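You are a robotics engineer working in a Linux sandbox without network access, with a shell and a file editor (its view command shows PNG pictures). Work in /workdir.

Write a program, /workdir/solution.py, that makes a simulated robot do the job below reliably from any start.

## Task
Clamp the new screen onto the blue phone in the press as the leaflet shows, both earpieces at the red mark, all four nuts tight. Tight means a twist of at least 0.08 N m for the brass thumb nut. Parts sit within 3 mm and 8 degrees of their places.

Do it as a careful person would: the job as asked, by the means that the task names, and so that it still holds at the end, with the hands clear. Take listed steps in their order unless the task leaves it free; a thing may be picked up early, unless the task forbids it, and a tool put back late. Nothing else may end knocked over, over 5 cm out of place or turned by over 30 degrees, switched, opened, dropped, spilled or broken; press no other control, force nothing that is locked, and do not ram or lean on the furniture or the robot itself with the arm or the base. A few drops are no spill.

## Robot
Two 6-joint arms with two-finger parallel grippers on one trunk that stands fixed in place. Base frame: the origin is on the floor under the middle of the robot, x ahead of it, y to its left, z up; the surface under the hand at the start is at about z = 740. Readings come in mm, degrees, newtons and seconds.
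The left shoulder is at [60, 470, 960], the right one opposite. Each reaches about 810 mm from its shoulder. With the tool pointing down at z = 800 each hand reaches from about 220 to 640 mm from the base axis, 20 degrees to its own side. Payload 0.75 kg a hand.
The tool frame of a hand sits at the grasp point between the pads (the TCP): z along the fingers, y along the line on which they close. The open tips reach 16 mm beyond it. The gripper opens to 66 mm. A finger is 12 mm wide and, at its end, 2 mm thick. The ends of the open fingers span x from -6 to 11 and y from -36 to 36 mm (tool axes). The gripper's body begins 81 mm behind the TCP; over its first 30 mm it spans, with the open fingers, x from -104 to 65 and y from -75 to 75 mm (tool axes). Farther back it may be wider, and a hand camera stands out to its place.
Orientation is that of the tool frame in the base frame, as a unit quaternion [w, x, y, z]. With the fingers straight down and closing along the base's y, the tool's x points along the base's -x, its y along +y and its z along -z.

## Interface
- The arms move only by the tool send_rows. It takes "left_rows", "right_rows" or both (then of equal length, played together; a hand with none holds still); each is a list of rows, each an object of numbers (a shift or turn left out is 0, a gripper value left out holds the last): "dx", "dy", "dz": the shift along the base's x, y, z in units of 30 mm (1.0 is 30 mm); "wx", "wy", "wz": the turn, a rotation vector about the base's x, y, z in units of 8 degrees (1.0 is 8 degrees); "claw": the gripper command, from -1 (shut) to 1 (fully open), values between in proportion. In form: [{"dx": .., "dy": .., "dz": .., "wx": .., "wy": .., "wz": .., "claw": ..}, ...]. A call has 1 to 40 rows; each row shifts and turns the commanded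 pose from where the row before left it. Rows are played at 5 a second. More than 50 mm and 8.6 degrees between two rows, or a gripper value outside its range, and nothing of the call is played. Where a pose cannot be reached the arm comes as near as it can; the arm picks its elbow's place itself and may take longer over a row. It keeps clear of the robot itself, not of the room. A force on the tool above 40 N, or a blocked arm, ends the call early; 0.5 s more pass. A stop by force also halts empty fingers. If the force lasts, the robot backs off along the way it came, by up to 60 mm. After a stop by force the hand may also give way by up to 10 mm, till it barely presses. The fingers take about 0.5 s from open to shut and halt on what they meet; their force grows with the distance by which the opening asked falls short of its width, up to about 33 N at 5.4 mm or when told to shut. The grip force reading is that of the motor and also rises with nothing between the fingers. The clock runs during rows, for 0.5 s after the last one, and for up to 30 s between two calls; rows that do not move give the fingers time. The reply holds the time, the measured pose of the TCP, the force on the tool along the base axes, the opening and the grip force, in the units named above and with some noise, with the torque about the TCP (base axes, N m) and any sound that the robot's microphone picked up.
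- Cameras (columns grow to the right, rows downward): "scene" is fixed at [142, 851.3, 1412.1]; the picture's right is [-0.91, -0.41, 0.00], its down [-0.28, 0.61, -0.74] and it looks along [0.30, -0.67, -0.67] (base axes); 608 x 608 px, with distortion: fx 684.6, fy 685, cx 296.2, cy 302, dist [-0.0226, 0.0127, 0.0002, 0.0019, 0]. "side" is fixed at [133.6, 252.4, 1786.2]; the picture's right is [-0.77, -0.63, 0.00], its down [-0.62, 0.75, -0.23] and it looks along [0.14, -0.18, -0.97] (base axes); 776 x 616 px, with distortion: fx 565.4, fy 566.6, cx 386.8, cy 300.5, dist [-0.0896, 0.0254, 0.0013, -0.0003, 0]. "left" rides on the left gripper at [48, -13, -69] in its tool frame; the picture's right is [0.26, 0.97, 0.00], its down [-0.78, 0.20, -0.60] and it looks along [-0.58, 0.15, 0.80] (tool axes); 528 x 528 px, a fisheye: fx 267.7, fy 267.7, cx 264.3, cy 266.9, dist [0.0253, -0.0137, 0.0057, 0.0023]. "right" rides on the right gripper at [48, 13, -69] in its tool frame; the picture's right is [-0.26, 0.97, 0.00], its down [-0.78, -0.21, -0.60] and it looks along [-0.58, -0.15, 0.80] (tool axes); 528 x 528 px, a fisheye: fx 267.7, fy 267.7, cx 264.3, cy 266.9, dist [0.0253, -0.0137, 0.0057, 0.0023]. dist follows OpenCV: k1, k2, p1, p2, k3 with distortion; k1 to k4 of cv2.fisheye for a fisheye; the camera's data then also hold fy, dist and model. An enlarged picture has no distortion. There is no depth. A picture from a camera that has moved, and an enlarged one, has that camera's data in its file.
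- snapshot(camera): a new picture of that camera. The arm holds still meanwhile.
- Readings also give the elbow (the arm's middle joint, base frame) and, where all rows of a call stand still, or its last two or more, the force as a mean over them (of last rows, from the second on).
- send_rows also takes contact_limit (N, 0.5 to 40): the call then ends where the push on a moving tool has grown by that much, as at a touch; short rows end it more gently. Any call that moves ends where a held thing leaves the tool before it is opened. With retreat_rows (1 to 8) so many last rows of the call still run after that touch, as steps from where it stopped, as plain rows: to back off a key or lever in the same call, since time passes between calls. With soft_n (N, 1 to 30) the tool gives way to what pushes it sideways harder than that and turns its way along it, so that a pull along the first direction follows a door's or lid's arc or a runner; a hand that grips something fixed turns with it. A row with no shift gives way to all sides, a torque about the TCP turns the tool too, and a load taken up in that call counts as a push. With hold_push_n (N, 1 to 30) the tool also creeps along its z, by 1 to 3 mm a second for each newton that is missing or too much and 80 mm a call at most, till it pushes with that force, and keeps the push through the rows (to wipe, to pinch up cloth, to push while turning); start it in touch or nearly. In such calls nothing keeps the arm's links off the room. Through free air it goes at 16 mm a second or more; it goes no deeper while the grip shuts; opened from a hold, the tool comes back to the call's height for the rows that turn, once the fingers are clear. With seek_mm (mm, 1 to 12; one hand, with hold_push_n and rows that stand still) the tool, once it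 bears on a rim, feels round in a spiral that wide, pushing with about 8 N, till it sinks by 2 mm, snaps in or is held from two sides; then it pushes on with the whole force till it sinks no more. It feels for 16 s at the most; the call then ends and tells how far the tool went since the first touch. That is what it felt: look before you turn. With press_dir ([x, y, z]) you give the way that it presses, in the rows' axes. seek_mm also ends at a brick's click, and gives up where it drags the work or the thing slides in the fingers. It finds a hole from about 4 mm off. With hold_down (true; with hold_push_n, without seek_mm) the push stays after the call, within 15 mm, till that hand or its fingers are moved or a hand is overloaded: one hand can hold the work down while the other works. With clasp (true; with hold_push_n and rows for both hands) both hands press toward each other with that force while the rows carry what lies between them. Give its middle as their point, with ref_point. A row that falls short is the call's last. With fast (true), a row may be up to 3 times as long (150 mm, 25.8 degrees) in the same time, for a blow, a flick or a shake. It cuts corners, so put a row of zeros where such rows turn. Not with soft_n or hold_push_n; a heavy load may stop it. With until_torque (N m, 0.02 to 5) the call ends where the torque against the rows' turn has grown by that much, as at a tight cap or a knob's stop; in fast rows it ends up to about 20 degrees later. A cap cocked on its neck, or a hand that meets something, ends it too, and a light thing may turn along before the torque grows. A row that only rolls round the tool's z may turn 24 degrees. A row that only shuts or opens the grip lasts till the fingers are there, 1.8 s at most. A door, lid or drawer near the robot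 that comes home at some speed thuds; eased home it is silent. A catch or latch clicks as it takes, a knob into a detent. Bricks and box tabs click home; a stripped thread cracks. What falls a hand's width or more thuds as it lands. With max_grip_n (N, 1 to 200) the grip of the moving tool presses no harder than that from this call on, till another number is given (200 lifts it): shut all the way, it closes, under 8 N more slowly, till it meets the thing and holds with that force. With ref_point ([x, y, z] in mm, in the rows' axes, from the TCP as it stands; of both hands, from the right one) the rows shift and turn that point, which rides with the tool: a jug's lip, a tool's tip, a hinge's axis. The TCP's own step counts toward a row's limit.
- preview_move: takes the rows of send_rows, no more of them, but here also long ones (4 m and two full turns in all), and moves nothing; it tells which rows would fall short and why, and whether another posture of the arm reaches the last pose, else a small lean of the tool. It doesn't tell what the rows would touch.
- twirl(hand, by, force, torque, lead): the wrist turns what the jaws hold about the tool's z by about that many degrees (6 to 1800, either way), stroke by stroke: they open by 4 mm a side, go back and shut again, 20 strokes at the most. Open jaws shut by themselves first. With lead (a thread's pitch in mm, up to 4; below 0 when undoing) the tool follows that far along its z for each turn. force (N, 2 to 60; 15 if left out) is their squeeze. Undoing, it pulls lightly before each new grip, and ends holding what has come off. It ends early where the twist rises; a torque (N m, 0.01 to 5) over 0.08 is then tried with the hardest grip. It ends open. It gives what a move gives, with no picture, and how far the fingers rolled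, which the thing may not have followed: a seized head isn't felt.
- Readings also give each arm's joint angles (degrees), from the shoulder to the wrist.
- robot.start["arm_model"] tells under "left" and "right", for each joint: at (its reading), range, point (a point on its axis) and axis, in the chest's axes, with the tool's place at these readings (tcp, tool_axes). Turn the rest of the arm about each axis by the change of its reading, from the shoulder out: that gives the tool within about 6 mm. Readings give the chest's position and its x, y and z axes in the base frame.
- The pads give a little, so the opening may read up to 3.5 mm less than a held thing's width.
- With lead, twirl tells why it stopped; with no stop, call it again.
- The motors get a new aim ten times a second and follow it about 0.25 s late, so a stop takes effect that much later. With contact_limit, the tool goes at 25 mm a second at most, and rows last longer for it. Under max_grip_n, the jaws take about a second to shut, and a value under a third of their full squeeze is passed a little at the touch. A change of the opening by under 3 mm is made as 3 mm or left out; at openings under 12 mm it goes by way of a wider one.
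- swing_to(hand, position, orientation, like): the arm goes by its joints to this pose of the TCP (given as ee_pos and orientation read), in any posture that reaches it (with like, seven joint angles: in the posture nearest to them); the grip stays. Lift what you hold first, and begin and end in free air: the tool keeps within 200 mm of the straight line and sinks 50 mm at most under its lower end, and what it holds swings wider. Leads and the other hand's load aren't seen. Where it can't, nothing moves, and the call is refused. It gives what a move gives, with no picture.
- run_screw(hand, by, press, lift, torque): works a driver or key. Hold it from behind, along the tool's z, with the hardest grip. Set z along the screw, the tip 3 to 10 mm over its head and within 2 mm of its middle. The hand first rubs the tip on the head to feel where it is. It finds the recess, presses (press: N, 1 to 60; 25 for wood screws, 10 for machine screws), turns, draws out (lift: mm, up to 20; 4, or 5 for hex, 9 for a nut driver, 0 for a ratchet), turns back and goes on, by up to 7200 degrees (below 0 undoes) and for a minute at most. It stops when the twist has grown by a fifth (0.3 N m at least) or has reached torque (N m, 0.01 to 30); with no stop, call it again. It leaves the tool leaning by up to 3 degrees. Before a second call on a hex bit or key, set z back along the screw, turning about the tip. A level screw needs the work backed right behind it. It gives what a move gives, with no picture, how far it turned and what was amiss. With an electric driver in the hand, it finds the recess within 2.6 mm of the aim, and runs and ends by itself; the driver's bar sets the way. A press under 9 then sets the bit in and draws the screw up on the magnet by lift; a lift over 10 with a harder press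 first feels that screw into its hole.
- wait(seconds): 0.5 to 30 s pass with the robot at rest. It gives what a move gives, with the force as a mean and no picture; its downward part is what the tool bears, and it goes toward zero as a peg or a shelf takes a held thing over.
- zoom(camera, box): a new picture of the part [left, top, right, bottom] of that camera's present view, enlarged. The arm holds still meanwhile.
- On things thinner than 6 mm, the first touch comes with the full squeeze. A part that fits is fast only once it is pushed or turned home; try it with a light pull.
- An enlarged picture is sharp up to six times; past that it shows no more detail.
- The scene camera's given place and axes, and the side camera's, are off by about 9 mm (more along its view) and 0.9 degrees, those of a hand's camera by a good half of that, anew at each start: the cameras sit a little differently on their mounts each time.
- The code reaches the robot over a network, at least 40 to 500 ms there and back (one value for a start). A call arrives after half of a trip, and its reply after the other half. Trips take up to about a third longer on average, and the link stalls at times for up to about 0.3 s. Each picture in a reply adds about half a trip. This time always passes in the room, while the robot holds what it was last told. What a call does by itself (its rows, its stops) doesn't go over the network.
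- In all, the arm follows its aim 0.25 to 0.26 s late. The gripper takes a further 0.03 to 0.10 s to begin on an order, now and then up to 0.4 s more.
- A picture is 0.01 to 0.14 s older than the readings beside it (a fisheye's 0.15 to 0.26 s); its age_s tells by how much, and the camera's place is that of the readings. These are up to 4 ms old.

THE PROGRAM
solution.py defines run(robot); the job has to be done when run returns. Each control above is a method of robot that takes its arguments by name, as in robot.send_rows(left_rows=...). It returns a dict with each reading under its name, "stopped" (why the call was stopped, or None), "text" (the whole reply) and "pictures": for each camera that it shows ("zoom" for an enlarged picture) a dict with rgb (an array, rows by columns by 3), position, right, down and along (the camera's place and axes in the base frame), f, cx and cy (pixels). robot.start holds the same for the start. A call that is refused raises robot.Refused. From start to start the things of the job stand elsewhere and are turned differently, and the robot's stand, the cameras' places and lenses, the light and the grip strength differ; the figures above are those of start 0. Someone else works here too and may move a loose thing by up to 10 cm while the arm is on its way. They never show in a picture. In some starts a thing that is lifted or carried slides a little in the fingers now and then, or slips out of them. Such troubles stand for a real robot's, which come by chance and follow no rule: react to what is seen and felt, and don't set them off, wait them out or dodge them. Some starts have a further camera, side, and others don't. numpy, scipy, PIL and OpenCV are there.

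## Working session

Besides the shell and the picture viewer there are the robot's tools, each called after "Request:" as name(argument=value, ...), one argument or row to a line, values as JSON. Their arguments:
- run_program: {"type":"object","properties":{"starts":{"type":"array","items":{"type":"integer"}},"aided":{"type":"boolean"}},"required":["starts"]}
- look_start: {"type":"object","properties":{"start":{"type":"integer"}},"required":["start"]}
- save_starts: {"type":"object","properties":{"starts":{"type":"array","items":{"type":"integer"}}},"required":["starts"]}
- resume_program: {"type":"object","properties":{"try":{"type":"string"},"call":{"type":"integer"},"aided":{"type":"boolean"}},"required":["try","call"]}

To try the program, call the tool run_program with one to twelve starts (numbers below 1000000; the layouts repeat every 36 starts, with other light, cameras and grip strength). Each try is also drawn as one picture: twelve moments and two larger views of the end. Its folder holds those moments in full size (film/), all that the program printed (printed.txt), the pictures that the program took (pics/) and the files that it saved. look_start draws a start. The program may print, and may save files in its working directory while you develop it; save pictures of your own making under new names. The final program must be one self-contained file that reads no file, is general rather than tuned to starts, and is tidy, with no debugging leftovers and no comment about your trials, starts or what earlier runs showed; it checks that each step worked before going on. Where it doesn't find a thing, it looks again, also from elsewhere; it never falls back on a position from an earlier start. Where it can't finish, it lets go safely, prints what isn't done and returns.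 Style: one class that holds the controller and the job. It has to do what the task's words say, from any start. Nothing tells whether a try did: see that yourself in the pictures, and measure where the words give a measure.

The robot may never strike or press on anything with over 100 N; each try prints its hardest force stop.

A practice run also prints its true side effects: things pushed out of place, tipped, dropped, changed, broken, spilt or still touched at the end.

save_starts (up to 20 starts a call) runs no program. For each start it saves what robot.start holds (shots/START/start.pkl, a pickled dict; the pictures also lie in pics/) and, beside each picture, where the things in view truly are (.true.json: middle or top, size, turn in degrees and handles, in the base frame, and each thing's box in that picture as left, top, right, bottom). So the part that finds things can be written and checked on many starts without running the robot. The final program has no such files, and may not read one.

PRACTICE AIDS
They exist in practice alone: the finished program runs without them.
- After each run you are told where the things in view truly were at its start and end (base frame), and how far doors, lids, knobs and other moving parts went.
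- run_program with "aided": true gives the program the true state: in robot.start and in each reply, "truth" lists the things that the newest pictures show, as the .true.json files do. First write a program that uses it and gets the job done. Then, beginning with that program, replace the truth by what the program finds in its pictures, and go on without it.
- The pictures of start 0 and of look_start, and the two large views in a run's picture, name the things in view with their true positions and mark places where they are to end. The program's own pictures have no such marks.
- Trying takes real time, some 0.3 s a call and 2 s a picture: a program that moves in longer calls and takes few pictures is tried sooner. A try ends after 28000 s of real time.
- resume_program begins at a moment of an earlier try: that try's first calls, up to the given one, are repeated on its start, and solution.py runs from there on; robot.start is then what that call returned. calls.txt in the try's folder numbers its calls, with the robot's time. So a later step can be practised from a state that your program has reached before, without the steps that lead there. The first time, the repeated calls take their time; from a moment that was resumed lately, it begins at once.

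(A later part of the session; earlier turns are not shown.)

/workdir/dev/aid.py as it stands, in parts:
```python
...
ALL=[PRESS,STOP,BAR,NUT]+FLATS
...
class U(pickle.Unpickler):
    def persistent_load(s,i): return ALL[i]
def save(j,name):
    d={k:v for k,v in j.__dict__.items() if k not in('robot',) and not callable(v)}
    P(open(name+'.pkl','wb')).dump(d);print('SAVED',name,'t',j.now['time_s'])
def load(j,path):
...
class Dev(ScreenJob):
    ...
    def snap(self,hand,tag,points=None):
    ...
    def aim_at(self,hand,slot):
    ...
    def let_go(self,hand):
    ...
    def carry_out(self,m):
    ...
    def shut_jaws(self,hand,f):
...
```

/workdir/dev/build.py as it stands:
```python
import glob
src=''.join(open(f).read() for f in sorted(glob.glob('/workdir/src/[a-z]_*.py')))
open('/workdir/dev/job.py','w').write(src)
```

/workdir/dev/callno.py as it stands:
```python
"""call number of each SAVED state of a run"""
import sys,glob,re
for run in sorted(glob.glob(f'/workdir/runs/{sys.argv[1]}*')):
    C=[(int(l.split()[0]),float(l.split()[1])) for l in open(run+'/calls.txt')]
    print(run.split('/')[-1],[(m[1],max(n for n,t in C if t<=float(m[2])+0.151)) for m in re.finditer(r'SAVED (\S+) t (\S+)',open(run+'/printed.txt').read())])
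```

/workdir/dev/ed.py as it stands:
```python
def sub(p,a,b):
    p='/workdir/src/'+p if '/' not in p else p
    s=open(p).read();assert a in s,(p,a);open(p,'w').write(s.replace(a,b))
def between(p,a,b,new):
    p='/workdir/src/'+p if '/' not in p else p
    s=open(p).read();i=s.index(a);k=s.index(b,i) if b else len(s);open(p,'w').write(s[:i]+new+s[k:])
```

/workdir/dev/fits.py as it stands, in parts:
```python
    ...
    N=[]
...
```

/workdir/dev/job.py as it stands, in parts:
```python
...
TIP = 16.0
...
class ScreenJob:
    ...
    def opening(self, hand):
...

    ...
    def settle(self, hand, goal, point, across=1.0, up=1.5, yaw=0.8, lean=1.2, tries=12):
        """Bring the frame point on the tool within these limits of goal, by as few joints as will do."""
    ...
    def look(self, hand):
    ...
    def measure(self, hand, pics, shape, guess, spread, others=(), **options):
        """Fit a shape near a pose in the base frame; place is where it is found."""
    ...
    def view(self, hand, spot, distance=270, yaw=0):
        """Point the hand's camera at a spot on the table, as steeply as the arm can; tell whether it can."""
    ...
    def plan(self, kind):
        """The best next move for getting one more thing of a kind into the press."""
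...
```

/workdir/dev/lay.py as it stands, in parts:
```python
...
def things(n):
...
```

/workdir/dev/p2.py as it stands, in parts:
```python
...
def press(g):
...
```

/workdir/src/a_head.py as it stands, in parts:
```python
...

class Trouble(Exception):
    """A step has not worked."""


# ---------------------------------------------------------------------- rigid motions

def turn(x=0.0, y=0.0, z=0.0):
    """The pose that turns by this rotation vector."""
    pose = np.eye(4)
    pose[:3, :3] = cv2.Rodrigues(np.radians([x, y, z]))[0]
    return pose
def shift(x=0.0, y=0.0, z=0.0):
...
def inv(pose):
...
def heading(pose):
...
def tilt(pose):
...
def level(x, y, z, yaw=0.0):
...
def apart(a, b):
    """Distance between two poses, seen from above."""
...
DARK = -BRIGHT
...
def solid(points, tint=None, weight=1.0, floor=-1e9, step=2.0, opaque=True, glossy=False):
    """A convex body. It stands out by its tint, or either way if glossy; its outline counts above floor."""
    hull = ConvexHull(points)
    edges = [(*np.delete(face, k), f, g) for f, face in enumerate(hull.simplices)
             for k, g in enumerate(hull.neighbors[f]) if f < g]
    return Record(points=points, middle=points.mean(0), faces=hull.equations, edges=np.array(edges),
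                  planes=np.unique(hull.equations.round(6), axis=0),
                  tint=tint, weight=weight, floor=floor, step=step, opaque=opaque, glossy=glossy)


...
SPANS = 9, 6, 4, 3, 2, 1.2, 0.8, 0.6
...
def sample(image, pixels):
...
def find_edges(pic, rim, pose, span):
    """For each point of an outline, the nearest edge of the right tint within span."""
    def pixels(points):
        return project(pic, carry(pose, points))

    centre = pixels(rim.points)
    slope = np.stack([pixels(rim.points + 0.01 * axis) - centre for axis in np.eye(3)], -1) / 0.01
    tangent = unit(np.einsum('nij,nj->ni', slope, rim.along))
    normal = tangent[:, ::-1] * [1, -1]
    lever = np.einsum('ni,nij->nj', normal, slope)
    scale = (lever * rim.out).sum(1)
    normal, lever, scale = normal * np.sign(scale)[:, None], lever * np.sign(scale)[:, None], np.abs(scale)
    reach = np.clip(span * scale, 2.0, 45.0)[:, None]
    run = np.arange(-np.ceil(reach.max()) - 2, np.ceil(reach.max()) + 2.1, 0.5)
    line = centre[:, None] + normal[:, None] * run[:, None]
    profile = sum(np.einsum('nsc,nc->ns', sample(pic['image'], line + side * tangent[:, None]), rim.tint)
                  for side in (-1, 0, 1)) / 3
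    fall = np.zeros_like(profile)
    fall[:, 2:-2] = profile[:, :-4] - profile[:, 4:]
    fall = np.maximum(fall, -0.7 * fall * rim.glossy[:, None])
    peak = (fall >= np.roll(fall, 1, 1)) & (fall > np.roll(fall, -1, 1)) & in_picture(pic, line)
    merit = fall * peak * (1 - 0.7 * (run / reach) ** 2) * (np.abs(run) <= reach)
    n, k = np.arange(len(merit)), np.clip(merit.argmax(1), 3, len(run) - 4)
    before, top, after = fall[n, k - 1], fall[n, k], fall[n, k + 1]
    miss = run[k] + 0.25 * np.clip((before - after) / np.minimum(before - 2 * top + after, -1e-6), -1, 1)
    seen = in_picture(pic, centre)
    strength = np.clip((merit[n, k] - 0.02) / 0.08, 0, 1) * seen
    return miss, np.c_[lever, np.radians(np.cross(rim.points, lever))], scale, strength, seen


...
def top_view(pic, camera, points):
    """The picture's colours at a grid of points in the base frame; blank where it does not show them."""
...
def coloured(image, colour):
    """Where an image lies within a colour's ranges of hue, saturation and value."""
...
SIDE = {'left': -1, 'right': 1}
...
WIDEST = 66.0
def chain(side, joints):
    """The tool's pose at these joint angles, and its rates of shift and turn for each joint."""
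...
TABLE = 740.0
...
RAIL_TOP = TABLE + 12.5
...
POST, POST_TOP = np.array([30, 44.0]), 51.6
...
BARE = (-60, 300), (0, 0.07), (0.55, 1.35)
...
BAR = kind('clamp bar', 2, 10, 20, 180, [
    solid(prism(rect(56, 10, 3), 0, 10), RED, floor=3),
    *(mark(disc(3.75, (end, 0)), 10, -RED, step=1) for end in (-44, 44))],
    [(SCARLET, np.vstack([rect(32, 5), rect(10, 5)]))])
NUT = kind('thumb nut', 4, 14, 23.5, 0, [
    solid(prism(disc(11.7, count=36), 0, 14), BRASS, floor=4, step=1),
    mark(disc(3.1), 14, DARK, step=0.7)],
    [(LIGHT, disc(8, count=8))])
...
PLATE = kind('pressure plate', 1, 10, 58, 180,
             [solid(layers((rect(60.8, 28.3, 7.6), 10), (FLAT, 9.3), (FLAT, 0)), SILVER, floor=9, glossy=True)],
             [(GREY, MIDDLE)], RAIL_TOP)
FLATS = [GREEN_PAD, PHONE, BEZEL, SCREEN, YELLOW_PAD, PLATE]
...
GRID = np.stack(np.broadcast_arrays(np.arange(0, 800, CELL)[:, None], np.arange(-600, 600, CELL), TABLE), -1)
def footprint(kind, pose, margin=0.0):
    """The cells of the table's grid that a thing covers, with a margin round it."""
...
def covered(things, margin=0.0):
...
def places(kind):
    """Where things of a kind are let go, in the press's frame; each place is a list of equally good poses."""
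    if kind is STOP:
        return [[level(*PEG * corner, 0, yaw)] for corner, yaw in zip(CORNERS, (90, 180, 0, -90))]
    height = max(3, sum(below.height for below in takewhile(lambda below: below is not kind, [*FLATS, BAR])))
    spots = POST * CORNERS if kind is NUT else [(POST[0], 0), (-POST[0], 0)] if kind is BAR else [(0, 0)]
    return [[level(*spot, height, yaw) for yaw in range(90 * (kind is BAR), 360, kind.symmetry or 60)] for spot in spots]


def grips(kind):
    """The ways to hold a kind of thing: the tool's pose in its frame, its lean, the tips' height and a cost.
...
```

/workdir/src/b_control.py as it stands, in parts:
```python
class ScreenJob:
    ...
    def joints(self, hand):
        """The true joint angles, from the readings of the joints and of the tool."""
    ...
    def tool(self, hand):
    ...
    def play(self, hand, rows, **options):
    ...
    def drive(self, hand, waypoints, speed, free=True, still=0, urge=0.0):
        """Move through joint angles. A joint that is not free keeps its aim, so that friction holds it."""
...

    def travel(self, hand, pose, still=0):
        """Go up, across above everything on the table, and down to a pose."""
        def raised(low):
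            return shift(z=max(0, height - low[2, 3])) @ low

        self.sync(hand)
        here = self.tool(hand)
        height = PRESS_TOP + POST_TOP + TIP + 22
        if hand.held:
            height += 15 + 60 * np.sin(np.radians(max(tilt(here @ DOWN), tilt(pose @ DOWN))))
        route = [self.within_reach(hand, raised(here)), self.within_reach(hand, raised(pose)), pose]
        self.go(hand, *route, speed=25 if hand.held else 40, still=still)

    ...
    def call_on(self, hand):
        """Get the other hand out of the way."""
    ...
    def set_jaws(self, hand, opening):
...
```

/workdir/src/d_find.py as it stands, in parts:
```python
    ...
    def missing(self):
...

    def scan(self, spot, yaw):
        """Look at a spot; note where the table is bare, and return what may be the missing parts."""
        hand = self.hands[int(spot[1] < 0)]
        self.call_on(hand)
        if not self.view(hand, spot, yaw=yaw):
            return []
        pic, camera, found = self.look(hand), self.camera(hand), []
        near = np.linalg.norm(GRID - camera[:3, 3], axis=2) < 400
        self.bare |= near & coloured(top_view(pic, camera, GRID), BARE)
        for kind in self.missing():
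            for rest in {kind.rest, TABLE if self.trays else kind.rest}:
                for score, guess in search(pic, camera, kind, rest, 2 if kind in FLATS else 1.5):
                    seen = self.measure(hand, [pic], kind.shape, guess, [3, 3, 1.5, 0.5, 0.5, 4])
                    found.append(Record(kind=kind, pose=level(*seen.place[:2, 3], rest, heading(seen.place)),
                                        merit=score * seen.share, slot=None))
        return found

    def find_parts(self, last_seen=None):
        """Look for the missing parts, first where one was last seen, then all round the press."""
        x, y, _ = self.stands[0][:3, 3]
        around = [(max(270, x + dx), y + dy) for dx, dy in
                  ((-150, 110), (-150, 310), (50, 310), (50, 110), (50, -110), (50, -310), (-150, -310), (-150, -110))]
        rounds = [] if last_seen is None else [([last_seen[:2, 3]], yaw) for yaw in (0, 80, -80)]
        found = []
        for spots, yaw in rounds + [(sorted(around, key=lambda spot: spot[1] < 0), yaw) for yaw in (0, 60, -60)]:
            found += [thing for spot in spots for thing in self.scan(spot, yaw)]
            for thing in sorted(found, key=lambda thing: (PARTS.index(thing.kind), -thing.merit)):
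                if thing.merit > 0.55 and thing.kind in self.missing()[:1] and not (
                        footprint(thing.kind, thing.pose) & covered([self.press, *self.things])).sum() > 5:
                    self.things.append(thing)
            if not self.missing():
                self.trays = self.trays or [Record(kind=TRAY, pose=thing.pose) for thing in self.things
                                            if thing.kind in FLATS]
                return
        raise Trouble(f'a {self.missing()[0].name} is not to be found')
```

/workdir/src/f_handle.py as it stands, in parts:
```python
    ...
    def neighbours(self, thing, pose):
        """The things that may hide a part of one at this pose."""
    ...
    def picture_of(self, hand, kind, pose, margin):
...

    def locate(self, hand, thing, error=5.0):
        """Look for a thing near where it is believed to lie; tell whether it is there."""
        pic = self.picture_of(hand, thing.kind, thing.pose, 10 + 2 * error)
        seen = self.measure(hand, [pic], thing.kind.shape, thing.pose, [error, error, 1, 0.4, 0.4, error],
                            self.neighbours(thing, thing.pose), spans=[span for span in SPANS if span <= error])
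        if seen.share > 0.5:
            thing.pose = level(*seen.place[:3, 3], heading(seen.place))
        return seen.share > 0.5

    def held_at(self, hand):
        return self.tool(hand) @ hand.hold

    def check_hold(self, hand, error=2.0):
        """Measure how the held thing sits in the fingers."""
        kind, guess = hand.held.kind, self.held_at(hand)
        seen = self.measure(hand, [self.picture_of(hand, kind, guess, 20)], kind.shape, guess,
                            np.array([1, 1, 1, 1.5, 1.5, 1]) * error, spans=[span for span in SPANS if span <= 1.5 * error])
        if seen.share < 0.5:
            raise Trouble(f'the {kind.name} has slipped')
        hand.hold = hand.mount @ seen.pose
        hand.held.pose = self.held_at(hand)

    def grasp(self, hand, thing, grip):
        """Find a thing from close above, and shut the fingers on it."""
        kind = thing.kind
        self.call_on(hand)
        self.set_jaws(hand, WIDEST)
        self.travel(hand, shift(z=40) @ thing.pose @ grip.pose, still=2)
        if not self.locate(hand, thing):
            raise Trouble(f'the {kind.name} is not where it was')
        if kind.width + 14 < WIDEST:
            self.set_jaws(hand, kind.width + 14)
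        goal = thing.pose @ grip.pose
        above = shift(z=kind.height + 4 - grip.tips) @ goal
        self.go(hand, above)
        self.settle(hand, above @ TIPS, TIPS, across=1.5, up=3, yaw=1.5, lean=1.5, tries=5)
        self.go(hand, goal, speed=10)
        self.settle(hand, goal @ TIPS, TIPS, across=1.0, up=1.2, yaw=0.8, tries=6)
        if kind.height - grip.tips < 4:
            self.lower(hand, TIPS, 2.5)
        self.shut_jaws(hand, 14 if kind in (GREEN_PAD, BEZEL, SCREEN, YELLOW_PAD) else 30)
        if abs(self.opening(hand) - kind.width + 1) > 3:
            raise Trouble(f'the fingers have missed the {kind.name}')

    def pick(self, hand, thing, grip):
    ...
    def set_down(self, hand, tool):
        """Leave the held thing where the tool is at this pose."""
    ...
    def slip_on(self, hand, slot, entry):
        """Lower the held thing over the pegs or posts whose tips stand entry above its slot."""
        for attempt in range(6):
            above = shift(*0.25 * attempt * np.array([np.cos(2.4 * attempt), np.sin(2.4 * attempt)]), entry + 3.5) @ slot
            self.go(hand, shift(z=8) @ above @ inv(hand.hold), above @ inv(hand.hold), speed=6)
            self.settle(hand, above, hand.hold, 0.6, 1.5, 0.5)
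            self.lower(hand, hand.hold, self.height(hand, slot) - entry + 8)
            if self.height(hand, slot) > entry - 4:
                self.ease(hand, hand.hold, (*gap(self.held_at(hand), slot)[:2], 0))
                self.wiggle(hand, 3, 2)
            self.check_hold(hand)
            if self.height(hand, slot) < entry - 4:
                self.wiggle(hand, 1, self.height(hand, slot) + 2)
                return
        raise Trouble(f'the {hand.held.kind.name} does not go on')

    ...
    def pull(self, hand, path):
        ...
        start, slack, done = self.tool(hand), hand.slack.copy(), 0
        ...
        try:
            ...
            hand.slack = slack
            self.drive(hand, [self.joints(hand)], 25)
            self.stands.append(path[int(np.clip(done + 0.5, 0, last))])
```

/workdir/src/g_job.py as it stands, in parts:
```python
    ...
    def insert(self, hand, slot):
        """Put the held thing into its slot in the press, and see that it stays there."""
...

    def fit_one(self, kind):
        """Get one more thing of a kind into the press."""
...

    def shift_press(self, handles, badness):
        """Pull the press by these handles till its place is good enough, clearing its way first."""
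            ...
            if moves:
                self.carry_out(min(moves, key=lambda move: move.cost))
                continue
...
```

View /tmp/a.png

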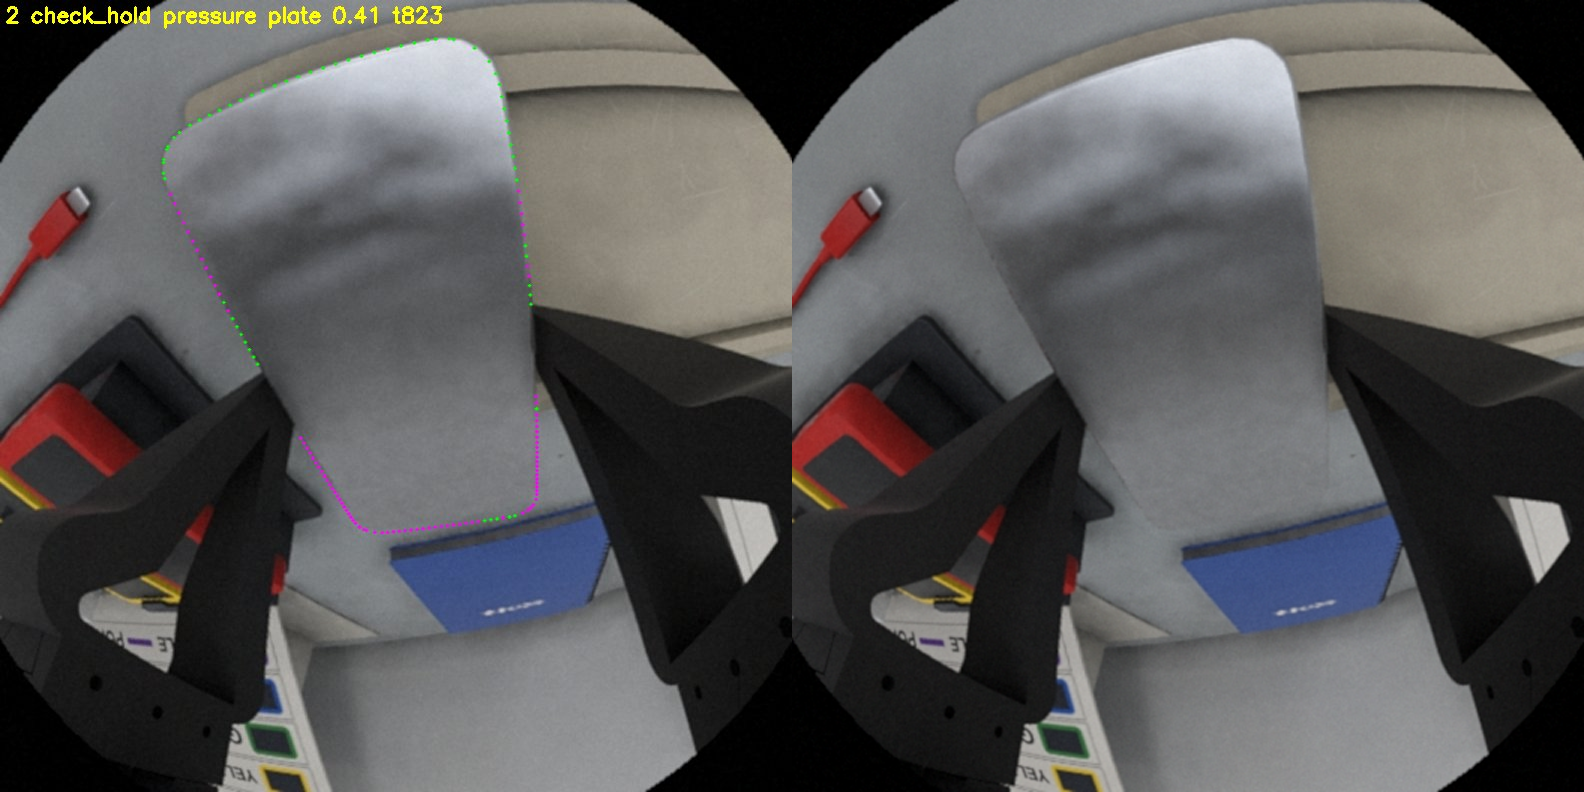

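```bash
cd /workdir && PYTHONPATH=dev python3 - <<'E'
from ed import *
sub('a_head.py','or either way if glossy;','or by darkness too if glossy;')
between('a_head.py',"    profile = sum(np.einsum","    peak = (fall",'''    profile = sum(sample(pic['image'], line + side * tangent[:, None]) for side in (-1, 0, 1)) / 3
    change = np.pad(profile[:, :-4] - profile[:, 4:], ((0, 0), (2, 2), (0, 0)))
    fall = np.maximum(np.einsum('nsc,nc->ns', change, rim.tint), 0.7 * rim.glossy[:, None] * (change @ DARK))
''')
between('f_handle.py',"    def check_hold","    def grasp",'''    def check_hold(self, hand, error=2.0):
        """Measure how the held thing sits in the fingers."""
        kind, guess = hand.held.kind, self.held_at(hand)
        pic, fits = self.picture_of(hand, kind, guess, 30), []
        for doubt in error, 9:
            spread = [doubt, 1.5, doubt, 1, 2 * doubt, 1] if kind in FLATS else np.array([1, 1, 1, 1.5, 1.5, 1]) * doubt
            fits.append(self.measure(hand, [pic], kind.shape, guess, spread, spans=[s for s in SPANS if s <= 1.5 * doubt]))
            if fits[0].share > 0.75:
                break
        seen = max(fits, key=lambda seen: seen.share)
        if seen.share < (0.25 if kind is PLATE else 0.5) or self.opening(hand) < kind.width - 4:
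            raise Trouble(f'the {kind.name} has slipped')
        hand.hold = hand.mount @ seen.pose
        hand.held.pose = self.held_at(hand)

''')
E
python3 dev/build.py
```

```text
(no output)
```

Request:
resume_program(
  try="035_start7",
  call=421,
)

```text
start 7: the program ran to its end; ended at 906 s after 60 calls; force stops 0; side effects: none; picture: runs/037_start7/film.png
truly, at the start (base frame, mm): screen press middle [473.0, -2.0, 772.0], turned -93.0 degrees; orange corner stop middle [347.0, -40.0, 752.0], turned 169.0 degrees; orange corner stop middle [377.0, 113.0, 752.0], turned -52.0 degrees; orange corner stop middle [321.0, 309.0, 752.0], turned 36.0 degrees; orange corner stop middle [294.0, 223.0, 752.0], turned 6.0 degrees; green rubber pad middle [563.0, 316.0, 754.0], turned -110.0 degrees; open blue phone middle [533.0, 235.0, 757.0], turned -110.0 degrees; white screen bezel middle [503.0, 154.0, 754.0], turned -110.0 degrees; new phone screen middle [558.0, -184.0, 754.0], turned -100.0 degrees; yellow rubber pad middle [544.0, -269.0, 756.0], turned -100.0 degrees; pressure plate middle [529.0, -354.0, 758.0], turned -100.0 degrees; red clamp bar middle [285.0, -10.0, 745.0], turned 80.0 degrees; red clamp bar middle [294.0, -319.0, 745.0], turned 127.0 degrees; brass thumb nut middle [368.0, -105.0, 747.0], turned 0.0 degrees; brass thumb nut middle [386.0, -167.0, 747.0], turned -23.0 degrees; brass thumb nut middle [301.0, -176.0, 747.0], turned -63.0 degrees
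truly, at the end (base frame, mm): screen press middle [413.0, 9.0, 772.0], turned -96.0 degrees; orange corner stop middle [472.0, -28.0, 766.0], turned -95.0 degrees; orange corner stop middle [353.0, 47.0, 766.0], turned 85.0 degrees; orange corner stop middle [479.0, 33.0, 766.0], turned -8.0 degrees; orange corner stop middle [346.0, -14.0, 766.0], turned 173.0 degrees; open blue phone middle [413.0, 10.0, 761.0], turned -97.0 degrees; yellow rubber pad middle [413.0, 10.0, 772.0], turned -96.0 degrees; pressure plate middle [412.0, 8.0, 780.0], turned -97.0 degrees; red clamp bar middle [383.0, 13.0, 789.0], turned 84.0 degrees; red clamp bar middle [297.0, -416.0, 745.0], turned 127.0 degrees; brass thumb nut middle [368.0, -105.0, 747.0], turned 0.0 degrees; brass thumb nut middle [386.0, -167.0, 747.0], turned -23.0 degrees; brass thumb nut middle [301.0, -176.0, 747.0], turned -63.0 degrees; brass thumb nut middle [376.0, -331.0, 747.0], turned 115.0 degrees; green wide plug middle [373.0, -469.0, 744.0], turned 0.0 degrees; purple wide plug middle [297.0, -494.0, 744.0], turned 0.0 degrees
```

```bash
cd /workdir && grep -v '^$' runs/037_start7/printed.txt | cut -c1-130; python3 dev/fits.py 037; python3 dev/callno.py 037
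```

```text
== t801 pressure plate R x-0 (0.5, 180, -7) cost 29 from [ 531. -356.  752.  170.] slot [  0.   0.  22. 180.]
  [1] t808 locate pressu 0.90/157 [-0.3 -0.1 -1.  -0.1  0.6  0.1]
   shut 57.4 33.2
  [2] t816 check_hold pressu 0.44/67 [-0.1 -0.   0.9 -0.1  0.3  0.5]
  [3] t816 check_hold pressu 0.48/78 [-0.4 -0.3  3.9  1.2  5.4  0.6]
  [4] t823 check_hold pressu 0.75/114 [ 0.7  0.2 -3.  -0.2 -5.  -0.7]
  [5] t823 check_hold pressu 0.75/114 [ 0.7  0.2 -3.  -0.1 -5.  -0.7]
  [6] t823 aim_at press 0.70/151 [-0.4  0.5 -0.1 -0.4  0.2  0. ]
     settle  [  1.2  -9.   13.7 -11.8   0.1   0.3] [ 8. 10. -6.]
     steer   [ 1.2  1.9  1.8 -5.3 -0.1  0.1] [-10. -14.   1.]
     settle  [ 0.4  0.7  3.2 -5.1  0.  -0.3] [ 8. 10. -6.]
     lower   [ 0.4  0.5  3.5 -5.1  0.1 -0.3] [ 8.  9. -7.]
     steer   [ 0.1  1.3 -0.9 -0.1 -0.1 -0.1] [-12. -19.   2.]
  [7] t842 check_hold pressu 0.81/124 [-0.   0.   0.2 -0.5 -0.   0. ]
  [8] t847 locate pressu 0.94/163 [ 0.1  1.7 -2.5 -0.1  0.6 -0.1]
SAVED pressure t 846.7
== t847 clamp bar L x0 (2, 180, 0) cost 23 from [315. 165. 740.  30.] slot [-30.   0.  32.  90.]
  [9] t861 locate clamp  1.00/177 [ 1.   2.  -1.9  0.1  0.5  0.1]
   shut 19.4 32.9
  [10] t870 check_hold clamp  0.99/118 [ 0.2 -0.5  0.8  0.4  0.6 -0.1]
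  [11] t875 check_hold clamp  0.97/115 [ 0.1  0.   0.   0.5 -0.2  0. ]
  [12] t875 aim_at press 1.00/129 [ 0.  -0.1 -0.2  0.1 -0.4 -0.2]
     settle  [-0.2  0.3 24.5  0.   0.4  0.2] [-2.  2.  2.]
     lower   [ 0.6 -0.2 13.7  0.1  0.   0.2] [-6.  9.  3.]
  [13] t886 check_hold clamp  0.97/116 [-0.   0.   0.1  0.  -0.1 -0. ]
     wiggle  [ 0.6 -0.3 -1.6  0.4 -0.5  0.1] [-6.  8.  2.]
  [14] t894 locate clamp  0.98/91 [ 0.4  0.  -2.   0.  -0.2  0.4]
== t894 clamp bar R x0 (2, 180, 7) cost 42 from [ 296. -319.  740.  126.] slot [30.  0. 32. 90.]
  [15] t906 locate clamp  0.00/0 [ 0. -0.  0. -0. -0. -0.]
TROUBLE the clamp bar is not where it was
037_start7 [('pressure', 447)]
```

View /tmp/a.png

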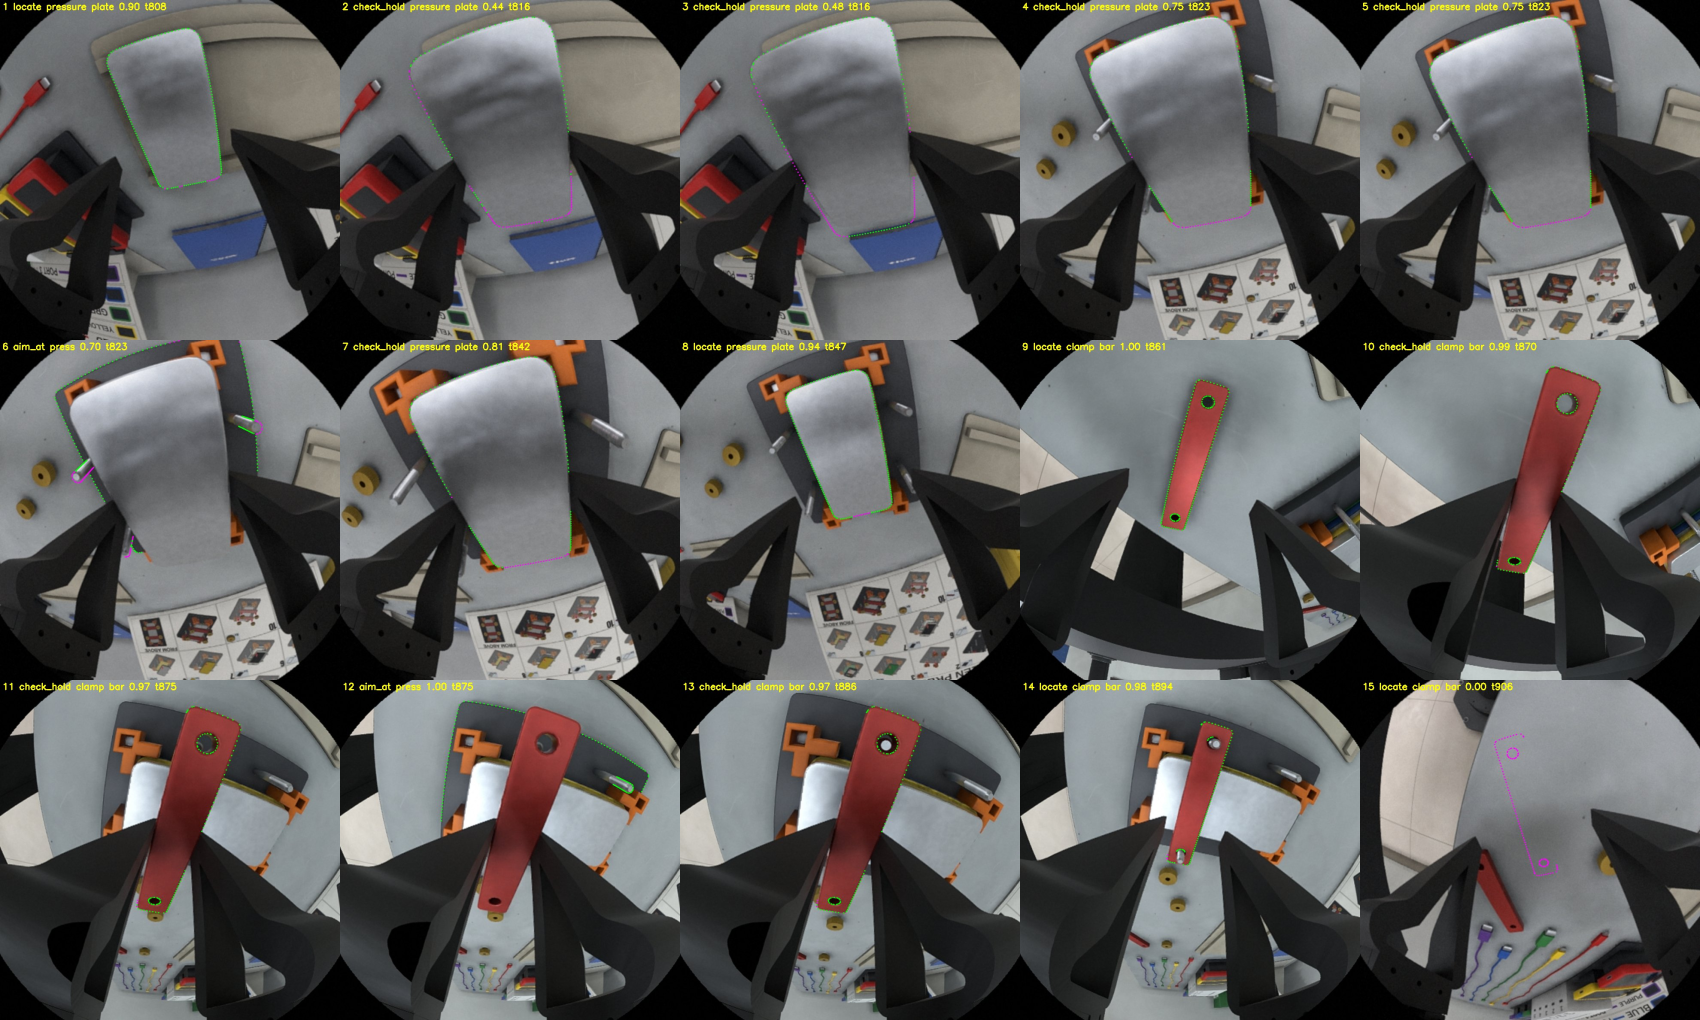

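```bash
cd /workdir && PYTHONPATH=dev python3 - <<'E'
from ed import *
sub('f_handle.py',"        seen = max(fits, key=lambda seen: seen.share)\n","        seen = fits[-1] if fits[-1].share > fits[0].share + 0.15 else fits[0]\n")
sub('a_head.py',"""    height = max(3, sum(below.height for below in takewhile(lambda below: below is not kind, [*FLATS, BAR])))
""","""    below = list(takewhile(lambda other: other is not kind, [*FLATS, BAR]))
    height = max(3, sum(other.height for other in below) - (len(below) > 1))
""")
between('d_find.py',"    def scan","    def find_parts",'''    def scan(self, spot, yaw):
        """Look at a spot; note where the table is bare, and return what may be the missing parts."""
        hand = self.hands[int(spot[1] < 0)]
        self.call_on(hand)
        if not self.view(hand, spot, yaw=yaw):
            return []
        pic, camera, found = self.look(hand), self.camera(hand), []
        near = np.linalg.norm(GRID - camera[:3, 3], axis=2) < 400
        self.bare |= near & coloured(top_view(pic, camera, GRID), BARE)
        for kind in self.missing():
            for rest in (TABLE, RAIL_TOP, RAIL_TOP + 25) if self.trays else (kind.rest,):
                for score, guess in search(pic, camera, kind, rest, 2 if kind in FLATS else 1.5):
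                    piled = bool(self.trays) and (footprint(kind, guess) & covered([self.press, *self.trays])).any()
                    if piled or rest == (TABLE if self.trays else kind.rest):
                        spread = [3, 3, 10, 8, 8, 4] if piled else [3, 3, 1.5, 0.5, 0.5, 4]
                        seen = self.measure(hand, [pic], kind.shape, guess, spread, spans=SPANS[3 - 2 * piled:])
                        pose = seen.place if piled else level(*seen.place[:2, 3], rest, heading(seen.place))
                        found.append(Record(kind=kind, pose=pose, merit=score * seen.share, slot=None))
        return found

    def is_new(self, thing):
        """Whether a find is none of the known things; only a part that has fallen lies on others."""
        if self.trays:
            return all(apart(thing.pose, other.pose) > 14 for other in self.things
                       if other.slot is None or other.kind not in FLATS)
        return (footprint(thing.kind, thing.pose) & covered([self.press, *self.things])).sum() <= 5

''')
sub('d_find.py',"""                if thing.merit > 0.55 and thing.kind in self.missing()[:1] and not (
                        footprint(thing.kind, thing.pose) & covered([self.press, *self.things])).sum() > 5:
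""","""                if thing.merit > 0.55 and thing.kind in self.missing()[:1] and self.is_new(thing):
""")
between('f_handle.py',"    def locate","    def held_at",'''    def locate(self, hand, thing, error=5.0):
        """Look for a thing near where it is believed to lie; tell whether it is there."""
        pic, askew = self.picture_of(hand, thing.kind, thing.pose, 10 + 2 * error), tilt(thing.pose) > 0.01
        seen = self.measure(hand, [pic], thing.kind.shape, thing.pose, [error, error, *([6, 6, 6] if askew else [1, 0.4, 0.4]), error],
                            self.neighbours(thing, thing.pose), spans=[span for span in SPANS if span <= error])
        if seen.share > 0.5:
            thing.pose = seen.place if tilt(seen.place) > 3 else level(*seen.place[:3, 3], heading(seen.place))
        return seen.share > 0.5

''')
sub('b_control.py',"    def travel(",'''    def roll(self, hand, angle, rate=23.0, **options):
        """Turn the tool about its own axis, clockwise as seen from above."""
        count = int(abs(angle) / rate) + 1
        step = chain(hand.side, hand.aim)[0][:3, 2] * angle / count / 8
        hand.aim = hand.aim + [0, 0, 0, 0, 0, SIDE[hand.side] * angle]
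        self.play(hand, [dict(zip(('wx', 'wy', 'wz'), step.tolist()))] * count, **options)

    def relax(self, hand):
        """Stop pushing."""
        self.drive(hand, [self.joints(hand)], 25)

    def travel(''')
sub('f_handle.py',"            self.drive(hand, [self.joints(hand)], 25)\n","            self.relax(hand)\n")
sub('f_handle.py',"            if self.height(hand, slot) > entry - 4:","            if self.height(hand, slot) > max(entry - 4, 1.3):")
sub('f_handle.py',"            if self.height(hand, slot) < entry - 4:","            if self.height(hand, slot) < max(entry - 4, 1.3):")
between('g_job.py',"    def fit_one","    def shift_press",'''    def recover(self, hand, thing):
        """After trouble: put back what is still held, get clear, and find the press and the thing again."""
        self.relax(hand)
        last_seen = self.tool(hand) if hand.held else thing.pose
        if hand.held and self.opening(hand) > thing.kind.width - 4:
            self.set_down(hand, shift(z=2) @ hand.origin)
            last_seen = hand.origin
        else:
            self.let_go(hand)
        self.set_jaws(hand, WIDEST)
        if thing is not self.press and thing.slot is None:
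            self.things.remove(thing)
            self.find_parts(last_seen)

    def attempt(self, move):
        try:
            self.carry_out(move)
        except Trouble as trouble:
            print(f'{trouble}; trying again')
            self.recover(self.hands[move.way[0]], move.thing)

    def fit_all(self, kind):
        """Get all things of a kind into the press."""
        for _ in range(10 * kind.count):
            if all(thing.slot is not None for thing in self.things if thing.kind is kind):
                return
            self.attempt(self.plan(kind))
        raise Trouble(f'the {kind.name} cannot be fitted')

''')
sub('g_job.py',"                self.carry_out(min(moves, key=lambda move: move.cost))","                self.attempt(min(moves, key=lambda move: move.cost))")
E
grep -n "Record" src/a_head.py | head -3
cat > solution.py <<'E'
import sys; sys.path.insert(0,'/workdir/dev')
from aid import *
def run(robot):
    j=Dev(robot);load(j,'/workdir/runs/037_start7/pressure.pkl')
    j.fit_all(BAR)
    save(j,'bars')
    m=j.plan(NUT);h=j.hands[m.way[0]];g=NUT.grips[m.way[1]];print(m.slot is None,h.side,g.style)
    j.pick(h,m.thing,g)
    slot=m.slot;entry=POST_TOP-slot[2,3]
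    j.travel(h,j.press.pose@shift(z=entry+14)@slot@inv(h.hold),still=2)
    j.check_hold(h,4);goal=j.aim_at(h,slot)
    j.slip_on(h,shift(z=entry-3.6)@goal,3.6)
    j.check_hold(h)
    save(j,'nuton')
    print('\n'*3000)
E
python3 dev/build.py; sed -n 446,449p runs/037_start7/calls.txt
```

```text
9:from types import SimpleNamespace as Record
132:    return Record(points=points, middle=points.mean(0), faces=hull.equations, edges=np.array(edges),
189:    return Record(points=points[~hidden], along=along[~hidden], out=out[~hidden], owner=owner,
446 844.3 s send_rows
447 846.7 s send_rows
448 846.9 s snapshot
449 848.6 s swing_to
```

```bash
cd /workdir && PYTHONPATH=dev python3 - <<'E'
from ed import *
sub('a_head.py',"from types import SimpleNamespace as Record\n","")
sub('a_head.py','''class Trouble(Exception):
    """A step has not worked."""
''','''class Trouble(Exception):
    """A step has not worked."""


class Record:
    """A bundle of named values."""

    def __init__(self, **values):
        self.__dict__.update(values)
''')
s=open('/workdir/dev/aid.py').read()
s=s.replace("    def persistent_load(s,i): return ALL[i]\n","    def persistent_load(s,i): return ALL[i]\n    def find_class(s,m,n): return Record if n in('SimpleNamespace','Record') else super().find_class(m,n)\n")
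open('/workdir/dev/aid.py','w').write(s)
E
python3 dev/build.py; python3 -c "
import sys;sys.path.insert(0,'/workdir/dev')
from aid import *
d=U(open('/workdir/runs/037_start7/pressure.pkl','rb')).load();print(type(d['things'][0]),d['things'][0].kind.name)"
```

```text
<class 'job.Record'> corner stop
```

Request:
resume_program(
  try="037_start7",
  call=448,
)

```text
start 7: the program ran to its end; ended at 1009 s after 96 calls; force stops 0; side effects: press nut1 is still touched; picture: runs/038_start7/film.png
truly, at the start (base frame, mm): screen press middle [473.0, -2.0, 772.0], turned -93.0 degrees; orange corner stop middle [347.0, -40.0, 752.0], turned 169.0 degrees; orange corner stop middle [377.0, 113.0, 752.0], turned -52.0 degrees; orange corner stop middle [321.0, 309.0, 752.0], turned 36.0 degrees; orange corner stop middle [294.0, 223.0, 752.0], turned 6.0 degrees; green rubber pad middle [563.0, 316.0, 754.0], turned -110.0 degrees; open blue phone middle [533.0, 235.0, 757.0], turned -110.0 degrees; white screen bezel middle [503.0, 154.0, 754.0], turned -110.0 degrees; new phone screen middle [558.0, -184.0, 754.0], turned -100.0 degrees; yellow rubber pad middle [544.0, -269.0, 756.0], turned -100.0 degrees; pressure plate middle [529.0, -354.0, 758.0], turned -100.0 degrees; red clamp bar middle [285.0, -10.0, 745.0], turned 80.0 degrees; red clamp bar middle [294.0, -319.0, 745.0], turned 127.0 degrees; brass thumb nut middle [368.0, -105.0, 747.0], turned 0.0 degrees; brass thumb nut middle [386.0, -167.0, 747.0], turned -23.0 degrees; brass thumb nut middle [301.0, -176.0, 747.0], turned -63.0 degrees
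truly, at the end (base frame, mm): screen press middle [413.0, 9.0, 772.0], turned -96.0 degrees; orange corner stop middle [472.0, -28.0, 766.0], turned -95.0 degrees; orange corner stop middle [354.0, 47.0, 766.0], turned 85.0 degrees; orange corner stop middle [479.0, 33.0, 766.0], turned -8.0 degrees; orange corner stop middle [347.0, -14.0, 766.0], turned 173.0 degrees; green rubber pad middle [413.0, 9.0, 755.0], turned 84.0 degrees; open blue phone middle [413.0, 10.0, 761.0], turned -96.0 degrees; white screen bezel middle [413.0, 9.0, 765.0], turned 83.0 degrees; new phone screen middle [413.0, 9.0, 767.0], turned -96.0 degrees; yellow rubber pad middle [413.0, 10.0, 772.0], turned -96.0 degrees; pressure plate middle [412.0, 9.0, 779.0], turned -96.0 degrees; red clamp bar middle [383.0, 13.0, 789.0], turned 84.0 degrees; red clamp bar middle [443.0, 6.0, 789.0], turned 84.0 degrees; brass thumb nut middle [368.0, -105.0, 747.0], turned 0.0 degrees; brass thumb nut middle [438.0, -38.0, 809.0], turned -55.0 degrees; brass thumb nut middle [301.0, -176.0, 747.0], turned -63.0 degrees
```

```bash
cd /workdir && grep -v '^$' runs/038_start7/printed.txt | cut -c1-130; python3 dev/callno.py 038; tail -n 2 runs/038_start7/calls.txt
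cat > solution.py <<'E'
import sys; sys.path.insert(0,'/workdir/dev')
from aid import *
def run(robot):
    j=Dev(robot);load(j,'/workdir/runs/038_start7/nuton.pkl')
    h=j.hands[1];nut=h.held;z0=j.held_at(h);S=SIDE[h.side]
    def roll(by,rate=23,**o):
        stop=None;q0=j.joints(h)[5]
        try: j.roll(h,by,rate,**o)
        except Trouble as e: stop=str(e)
        q=j.joints(h)-h.offsets
        print(f"t{j.now['time_s']:.1f} roll {by:.0f} went {j.joints(h)[5]-q0:.1f} q6 {q[5]:.1f} lag {h.aim[5]-q[5]:.2f}",j.now['right_moment'],j.now['right_force'],j.opening(h),stop)
        return stop
    roll(150-S*h.aim[5],until_torque=0.08)
    for k in range(12):
        j.relax(h);j.set_jaws(h,38);h.held=None;roll(-150-S*h.aim[5])
        j.locate(h,nut,2);print('nut',(nut.pose-z0)[:3,3].round(1))
        if (nut.pose-z0)[2,3]<-5.3: save(j,f'low{k}')
        axis=shift(z=TIP+2);goal=nut.pose.copy();goal[:3,:3]=j.tool(h)[:3,:3]
        j.settle(h,goal,axis,0.8,1.5,5,2,tries=4)
        j.shut_jaws(h,12)
        if roll(300,until_torque=0.08):
            print(j.now['text']);break
    j.snap(h,'end')
    print('\n'*3000)
E
```

```text
== t847 clamp bar L x0 (2, 180, 0) cost 28 from [315. 165. 740.  30.] slot [-30.   0.  31.  90.]
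  [1] t861 locate clamp  1.00/177 [ 0.9  1.8 -1.6  0.1  0.5  0.1]
   shut 19.4 33.7
  [2] t870 check_hold clamp  0.99/118 [ 0.3 -0.7  0.2  0.6  0.6 -0.2]
  [3] t875 check_hold clamp  0.98/117 [ 0.1  0.1  0.   0.5 -0.2  0. ]
  [4] t875 aim_at press 1.00/131 [ 0.  -0.2 -0.1  0.  -0.5 -0.2]
     settle  [-1.1 -0.8 24.9  0.   0.6 -0.2] [ 10. -16.  -5.]
     lower   [ 0.2  0.  10.   0.4 -0.1 -0.4] [-5.  7.  2.]
  [5] t897 check_hold clamp  0.97/116 [-0.  -0.1  0.  -0.7 -0.2 -0. ]
     wiggle  [ 0.3 -0.1 -0.6 -0.2 -0.5 -0.3] [-1.  2.  2.]
  [6] t905 locate clamp  0.97/83 [ 0.1 -0.3 -1.2 -0.  -0.  -0.1]
== t905 clamp bar R x0 (2, 180, 7) cost 47 from [ 296. -319.  740.  126.] slot [30.  0. 31. 90.]
  [7] t917 locate clamp  0.00/0 [ 0.  0.  0.  0.  0. -0.]
the clamp bar is not where it was; trying again
== t927 clamp bar R x0 (2, 180, 14) cost 47 from [ 299. -416.  740.  127.] slot [30.  0. 31. 90.]
  [8] t934 locate clamp  0.96/127 [-0.   0.  -1.3 -0.   0.1  0.1]
   shut 19.6 33.3
  [9] t942 check_hold clamp  1.00/121 [ 0.5 -0.2  0.1 -1.6  0.4  0.2]
  [10] t950 check_hold clamp  0.97/118 [ 0.  -0.   0.  -0.7  0.3  0.1]
  [11] t950 aim_at press 0.85/120 [ 0.1  0.1  1.1  0.   0.  -0. ]
     settle  [-0.2  0.2 23.4 -0.3  0.   0.5] [12. 12. -5.]
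     lower   [-0.9  0.2 11.  -0.2  0.4  0.2] [-7. -6.  2.]
  [12] t960 check_hold clamp  0.95/116 [ 0.   0.1 -0.1  0.5  0.2  0. ]
     wiggle  [-0.7 -0.3 -1.1  0.3  0.8  0.2] [-2. -3.  2.]
  [13] t967 locate clamp  0.99/97 [-0.6 -0.2 -2.9 -0.  -0.   0. ]
SAVED bars t 967.4
False right (3, 90, 0)
  [14] t978 locate thumb  0.97/87 [-0.3  0.1  0.5  0.   0.   3.4]
   shut 22.9 33.3
  [15] t988 check_hold thumb  0.87/63 [-0.2 -0.8  0.4 -1.8 -0.6  1.2]
  [16] t992 check_hold thumb  0.96/69 [-0.2  0.2 -0.3  1.1  1.4  0.1]
  [17] t992 aim_at press 0.67/69 [-0.3 -0.2  0.1  0.1  0.1 -0. ]
     settle  [ 0.6 -0.4 15.6  0.2 -0.2  0. ] [14. 15. -4.]
     lower   [-0.2  1.3  9.9  0.5 -0.  -0.1] [ 1.  0. 10.]
     wiggle  [-0.1  0.5  6.7  0.1  0.2 -0.1] [ 7.  7. 11.]
  [18] t1005 check_hold thumb  0.96/66 [-0.1 -1.5  1.  -0.3  0.3  0.2]
     wiggle  [-0.3 -1.1  7.7 -0.4  0.4  0.1] [-5. -7.  9.]
  [19] t1008 check_hold thumb  0.95/65 [-0.1 -0.2  0.1 -0.4  0.3  0.2]
SAVED nuton t 1008.2
038_start7 [('bars', 520), ('nuton', 543)]
543 1008.2 s send_rows
544 1008.4 s zoom
```

Request:
resume_program(
  try="038_start7",
  call=544,
)

```text
start 7: the program ran to its end; ended at 1145 s after 68 calls; force stops 0; side effects: press nut1 is still touched; picture: runs/039_start7/film.png
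truly, at the start (base frame, mm): screen press middle [473.0, -2.0, 772.0], turned -93.0 degrees; orange corner stop middle [347.0, -40.0, 752.0], turned 169.0 degrees; orange corner stop middle [377.0, 113.0, 752.0], turned -52.0 degrees; orange corner stop middle [321.0, 309.0, 752.0], turned 36.0 degrees; orange corner stop middle [294.0, 223.0, 752.0], turned 6.0 degrees; green rubber pad middle [563.0, 316.0, 754.0], turned -110.0 degrees; open blue phone middle [533.0, 235.0, 757.0], turned -110.0 degrees; white screen bezel middle [503.0, 154.0, 754.0], turned -110.0 degrees; new phone screen middle [558.0, -184.0, 754.0], turned -100.0 degrees; yellow rubber pad middle [544.0, -269.0, 756.0], turned -100.0 degrees; pressure plate middle [529.0, -354.0, 758.0], turned -100.0 degrees; red clamp bar middle [285.0, -10.0, 745.0], turned 80.0 degrees; red clamp bar middle [294.0, -319.0, 745.0], turned 127.0 degrees; brass thumb nut middle [368.0, -105.0, 747.0], turned 0.0 degrees; brass thumb nut middle [386.0, -167.0, 747.0], turned -23.0 degrees; brass thumb nut middle [301.0, -176.0, 747.0], turned -63.0 degrees
truly, at the end (base frame, mm): screen press middle [412.0, 6.0, 772.0], turned -98.0 degrees; orange corner stop middle [470.0, -33.0, 766.0], turned -97.0 degrees; orange corner stop middle [354.0, 46.0, 766.0], turned 83.0 degrees; orange corner stop middle [479.0, 28.0, 766.0], turned -10.0 degrees; orange corner stop middle [345.0, -15.0, 766.0], turned 171.0 degrees; green rubber pad middle [412.0, 6.0, 755.0], turned 82.0 degrees; open blue phone middle [412.0, 7.0, 761.0], turned -98.0 degrees; white screen bezel middle [412.0, 6.0, 765.0], turned 82.0 degrees; new phone screen middle [412.0, 6.0, 767.0], turned -98.0 degrees; yellow rubber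 pad middle [412.0, 7.0, 771.0], turned -98.0 degrees; pressure plate middle [411.0, 5.0, 779.0], turned -98.0 degrees; red clamp bar middle [382.0, 11.0, 789.0], turned 82.0 degrees; red clamp bar middle [442.0, 2.0, 789.0], turned 82.0 degrees; brass thumb nut middle [368.0, -105.0, 747.0], turned 0.0 degrees; brass thumb nut middle [435.0, -42.0, 803.0], turned -52.0 degrees; brass thumb nut middle [301.0, -176.0, 747.0], turned -63.0 degrees
```

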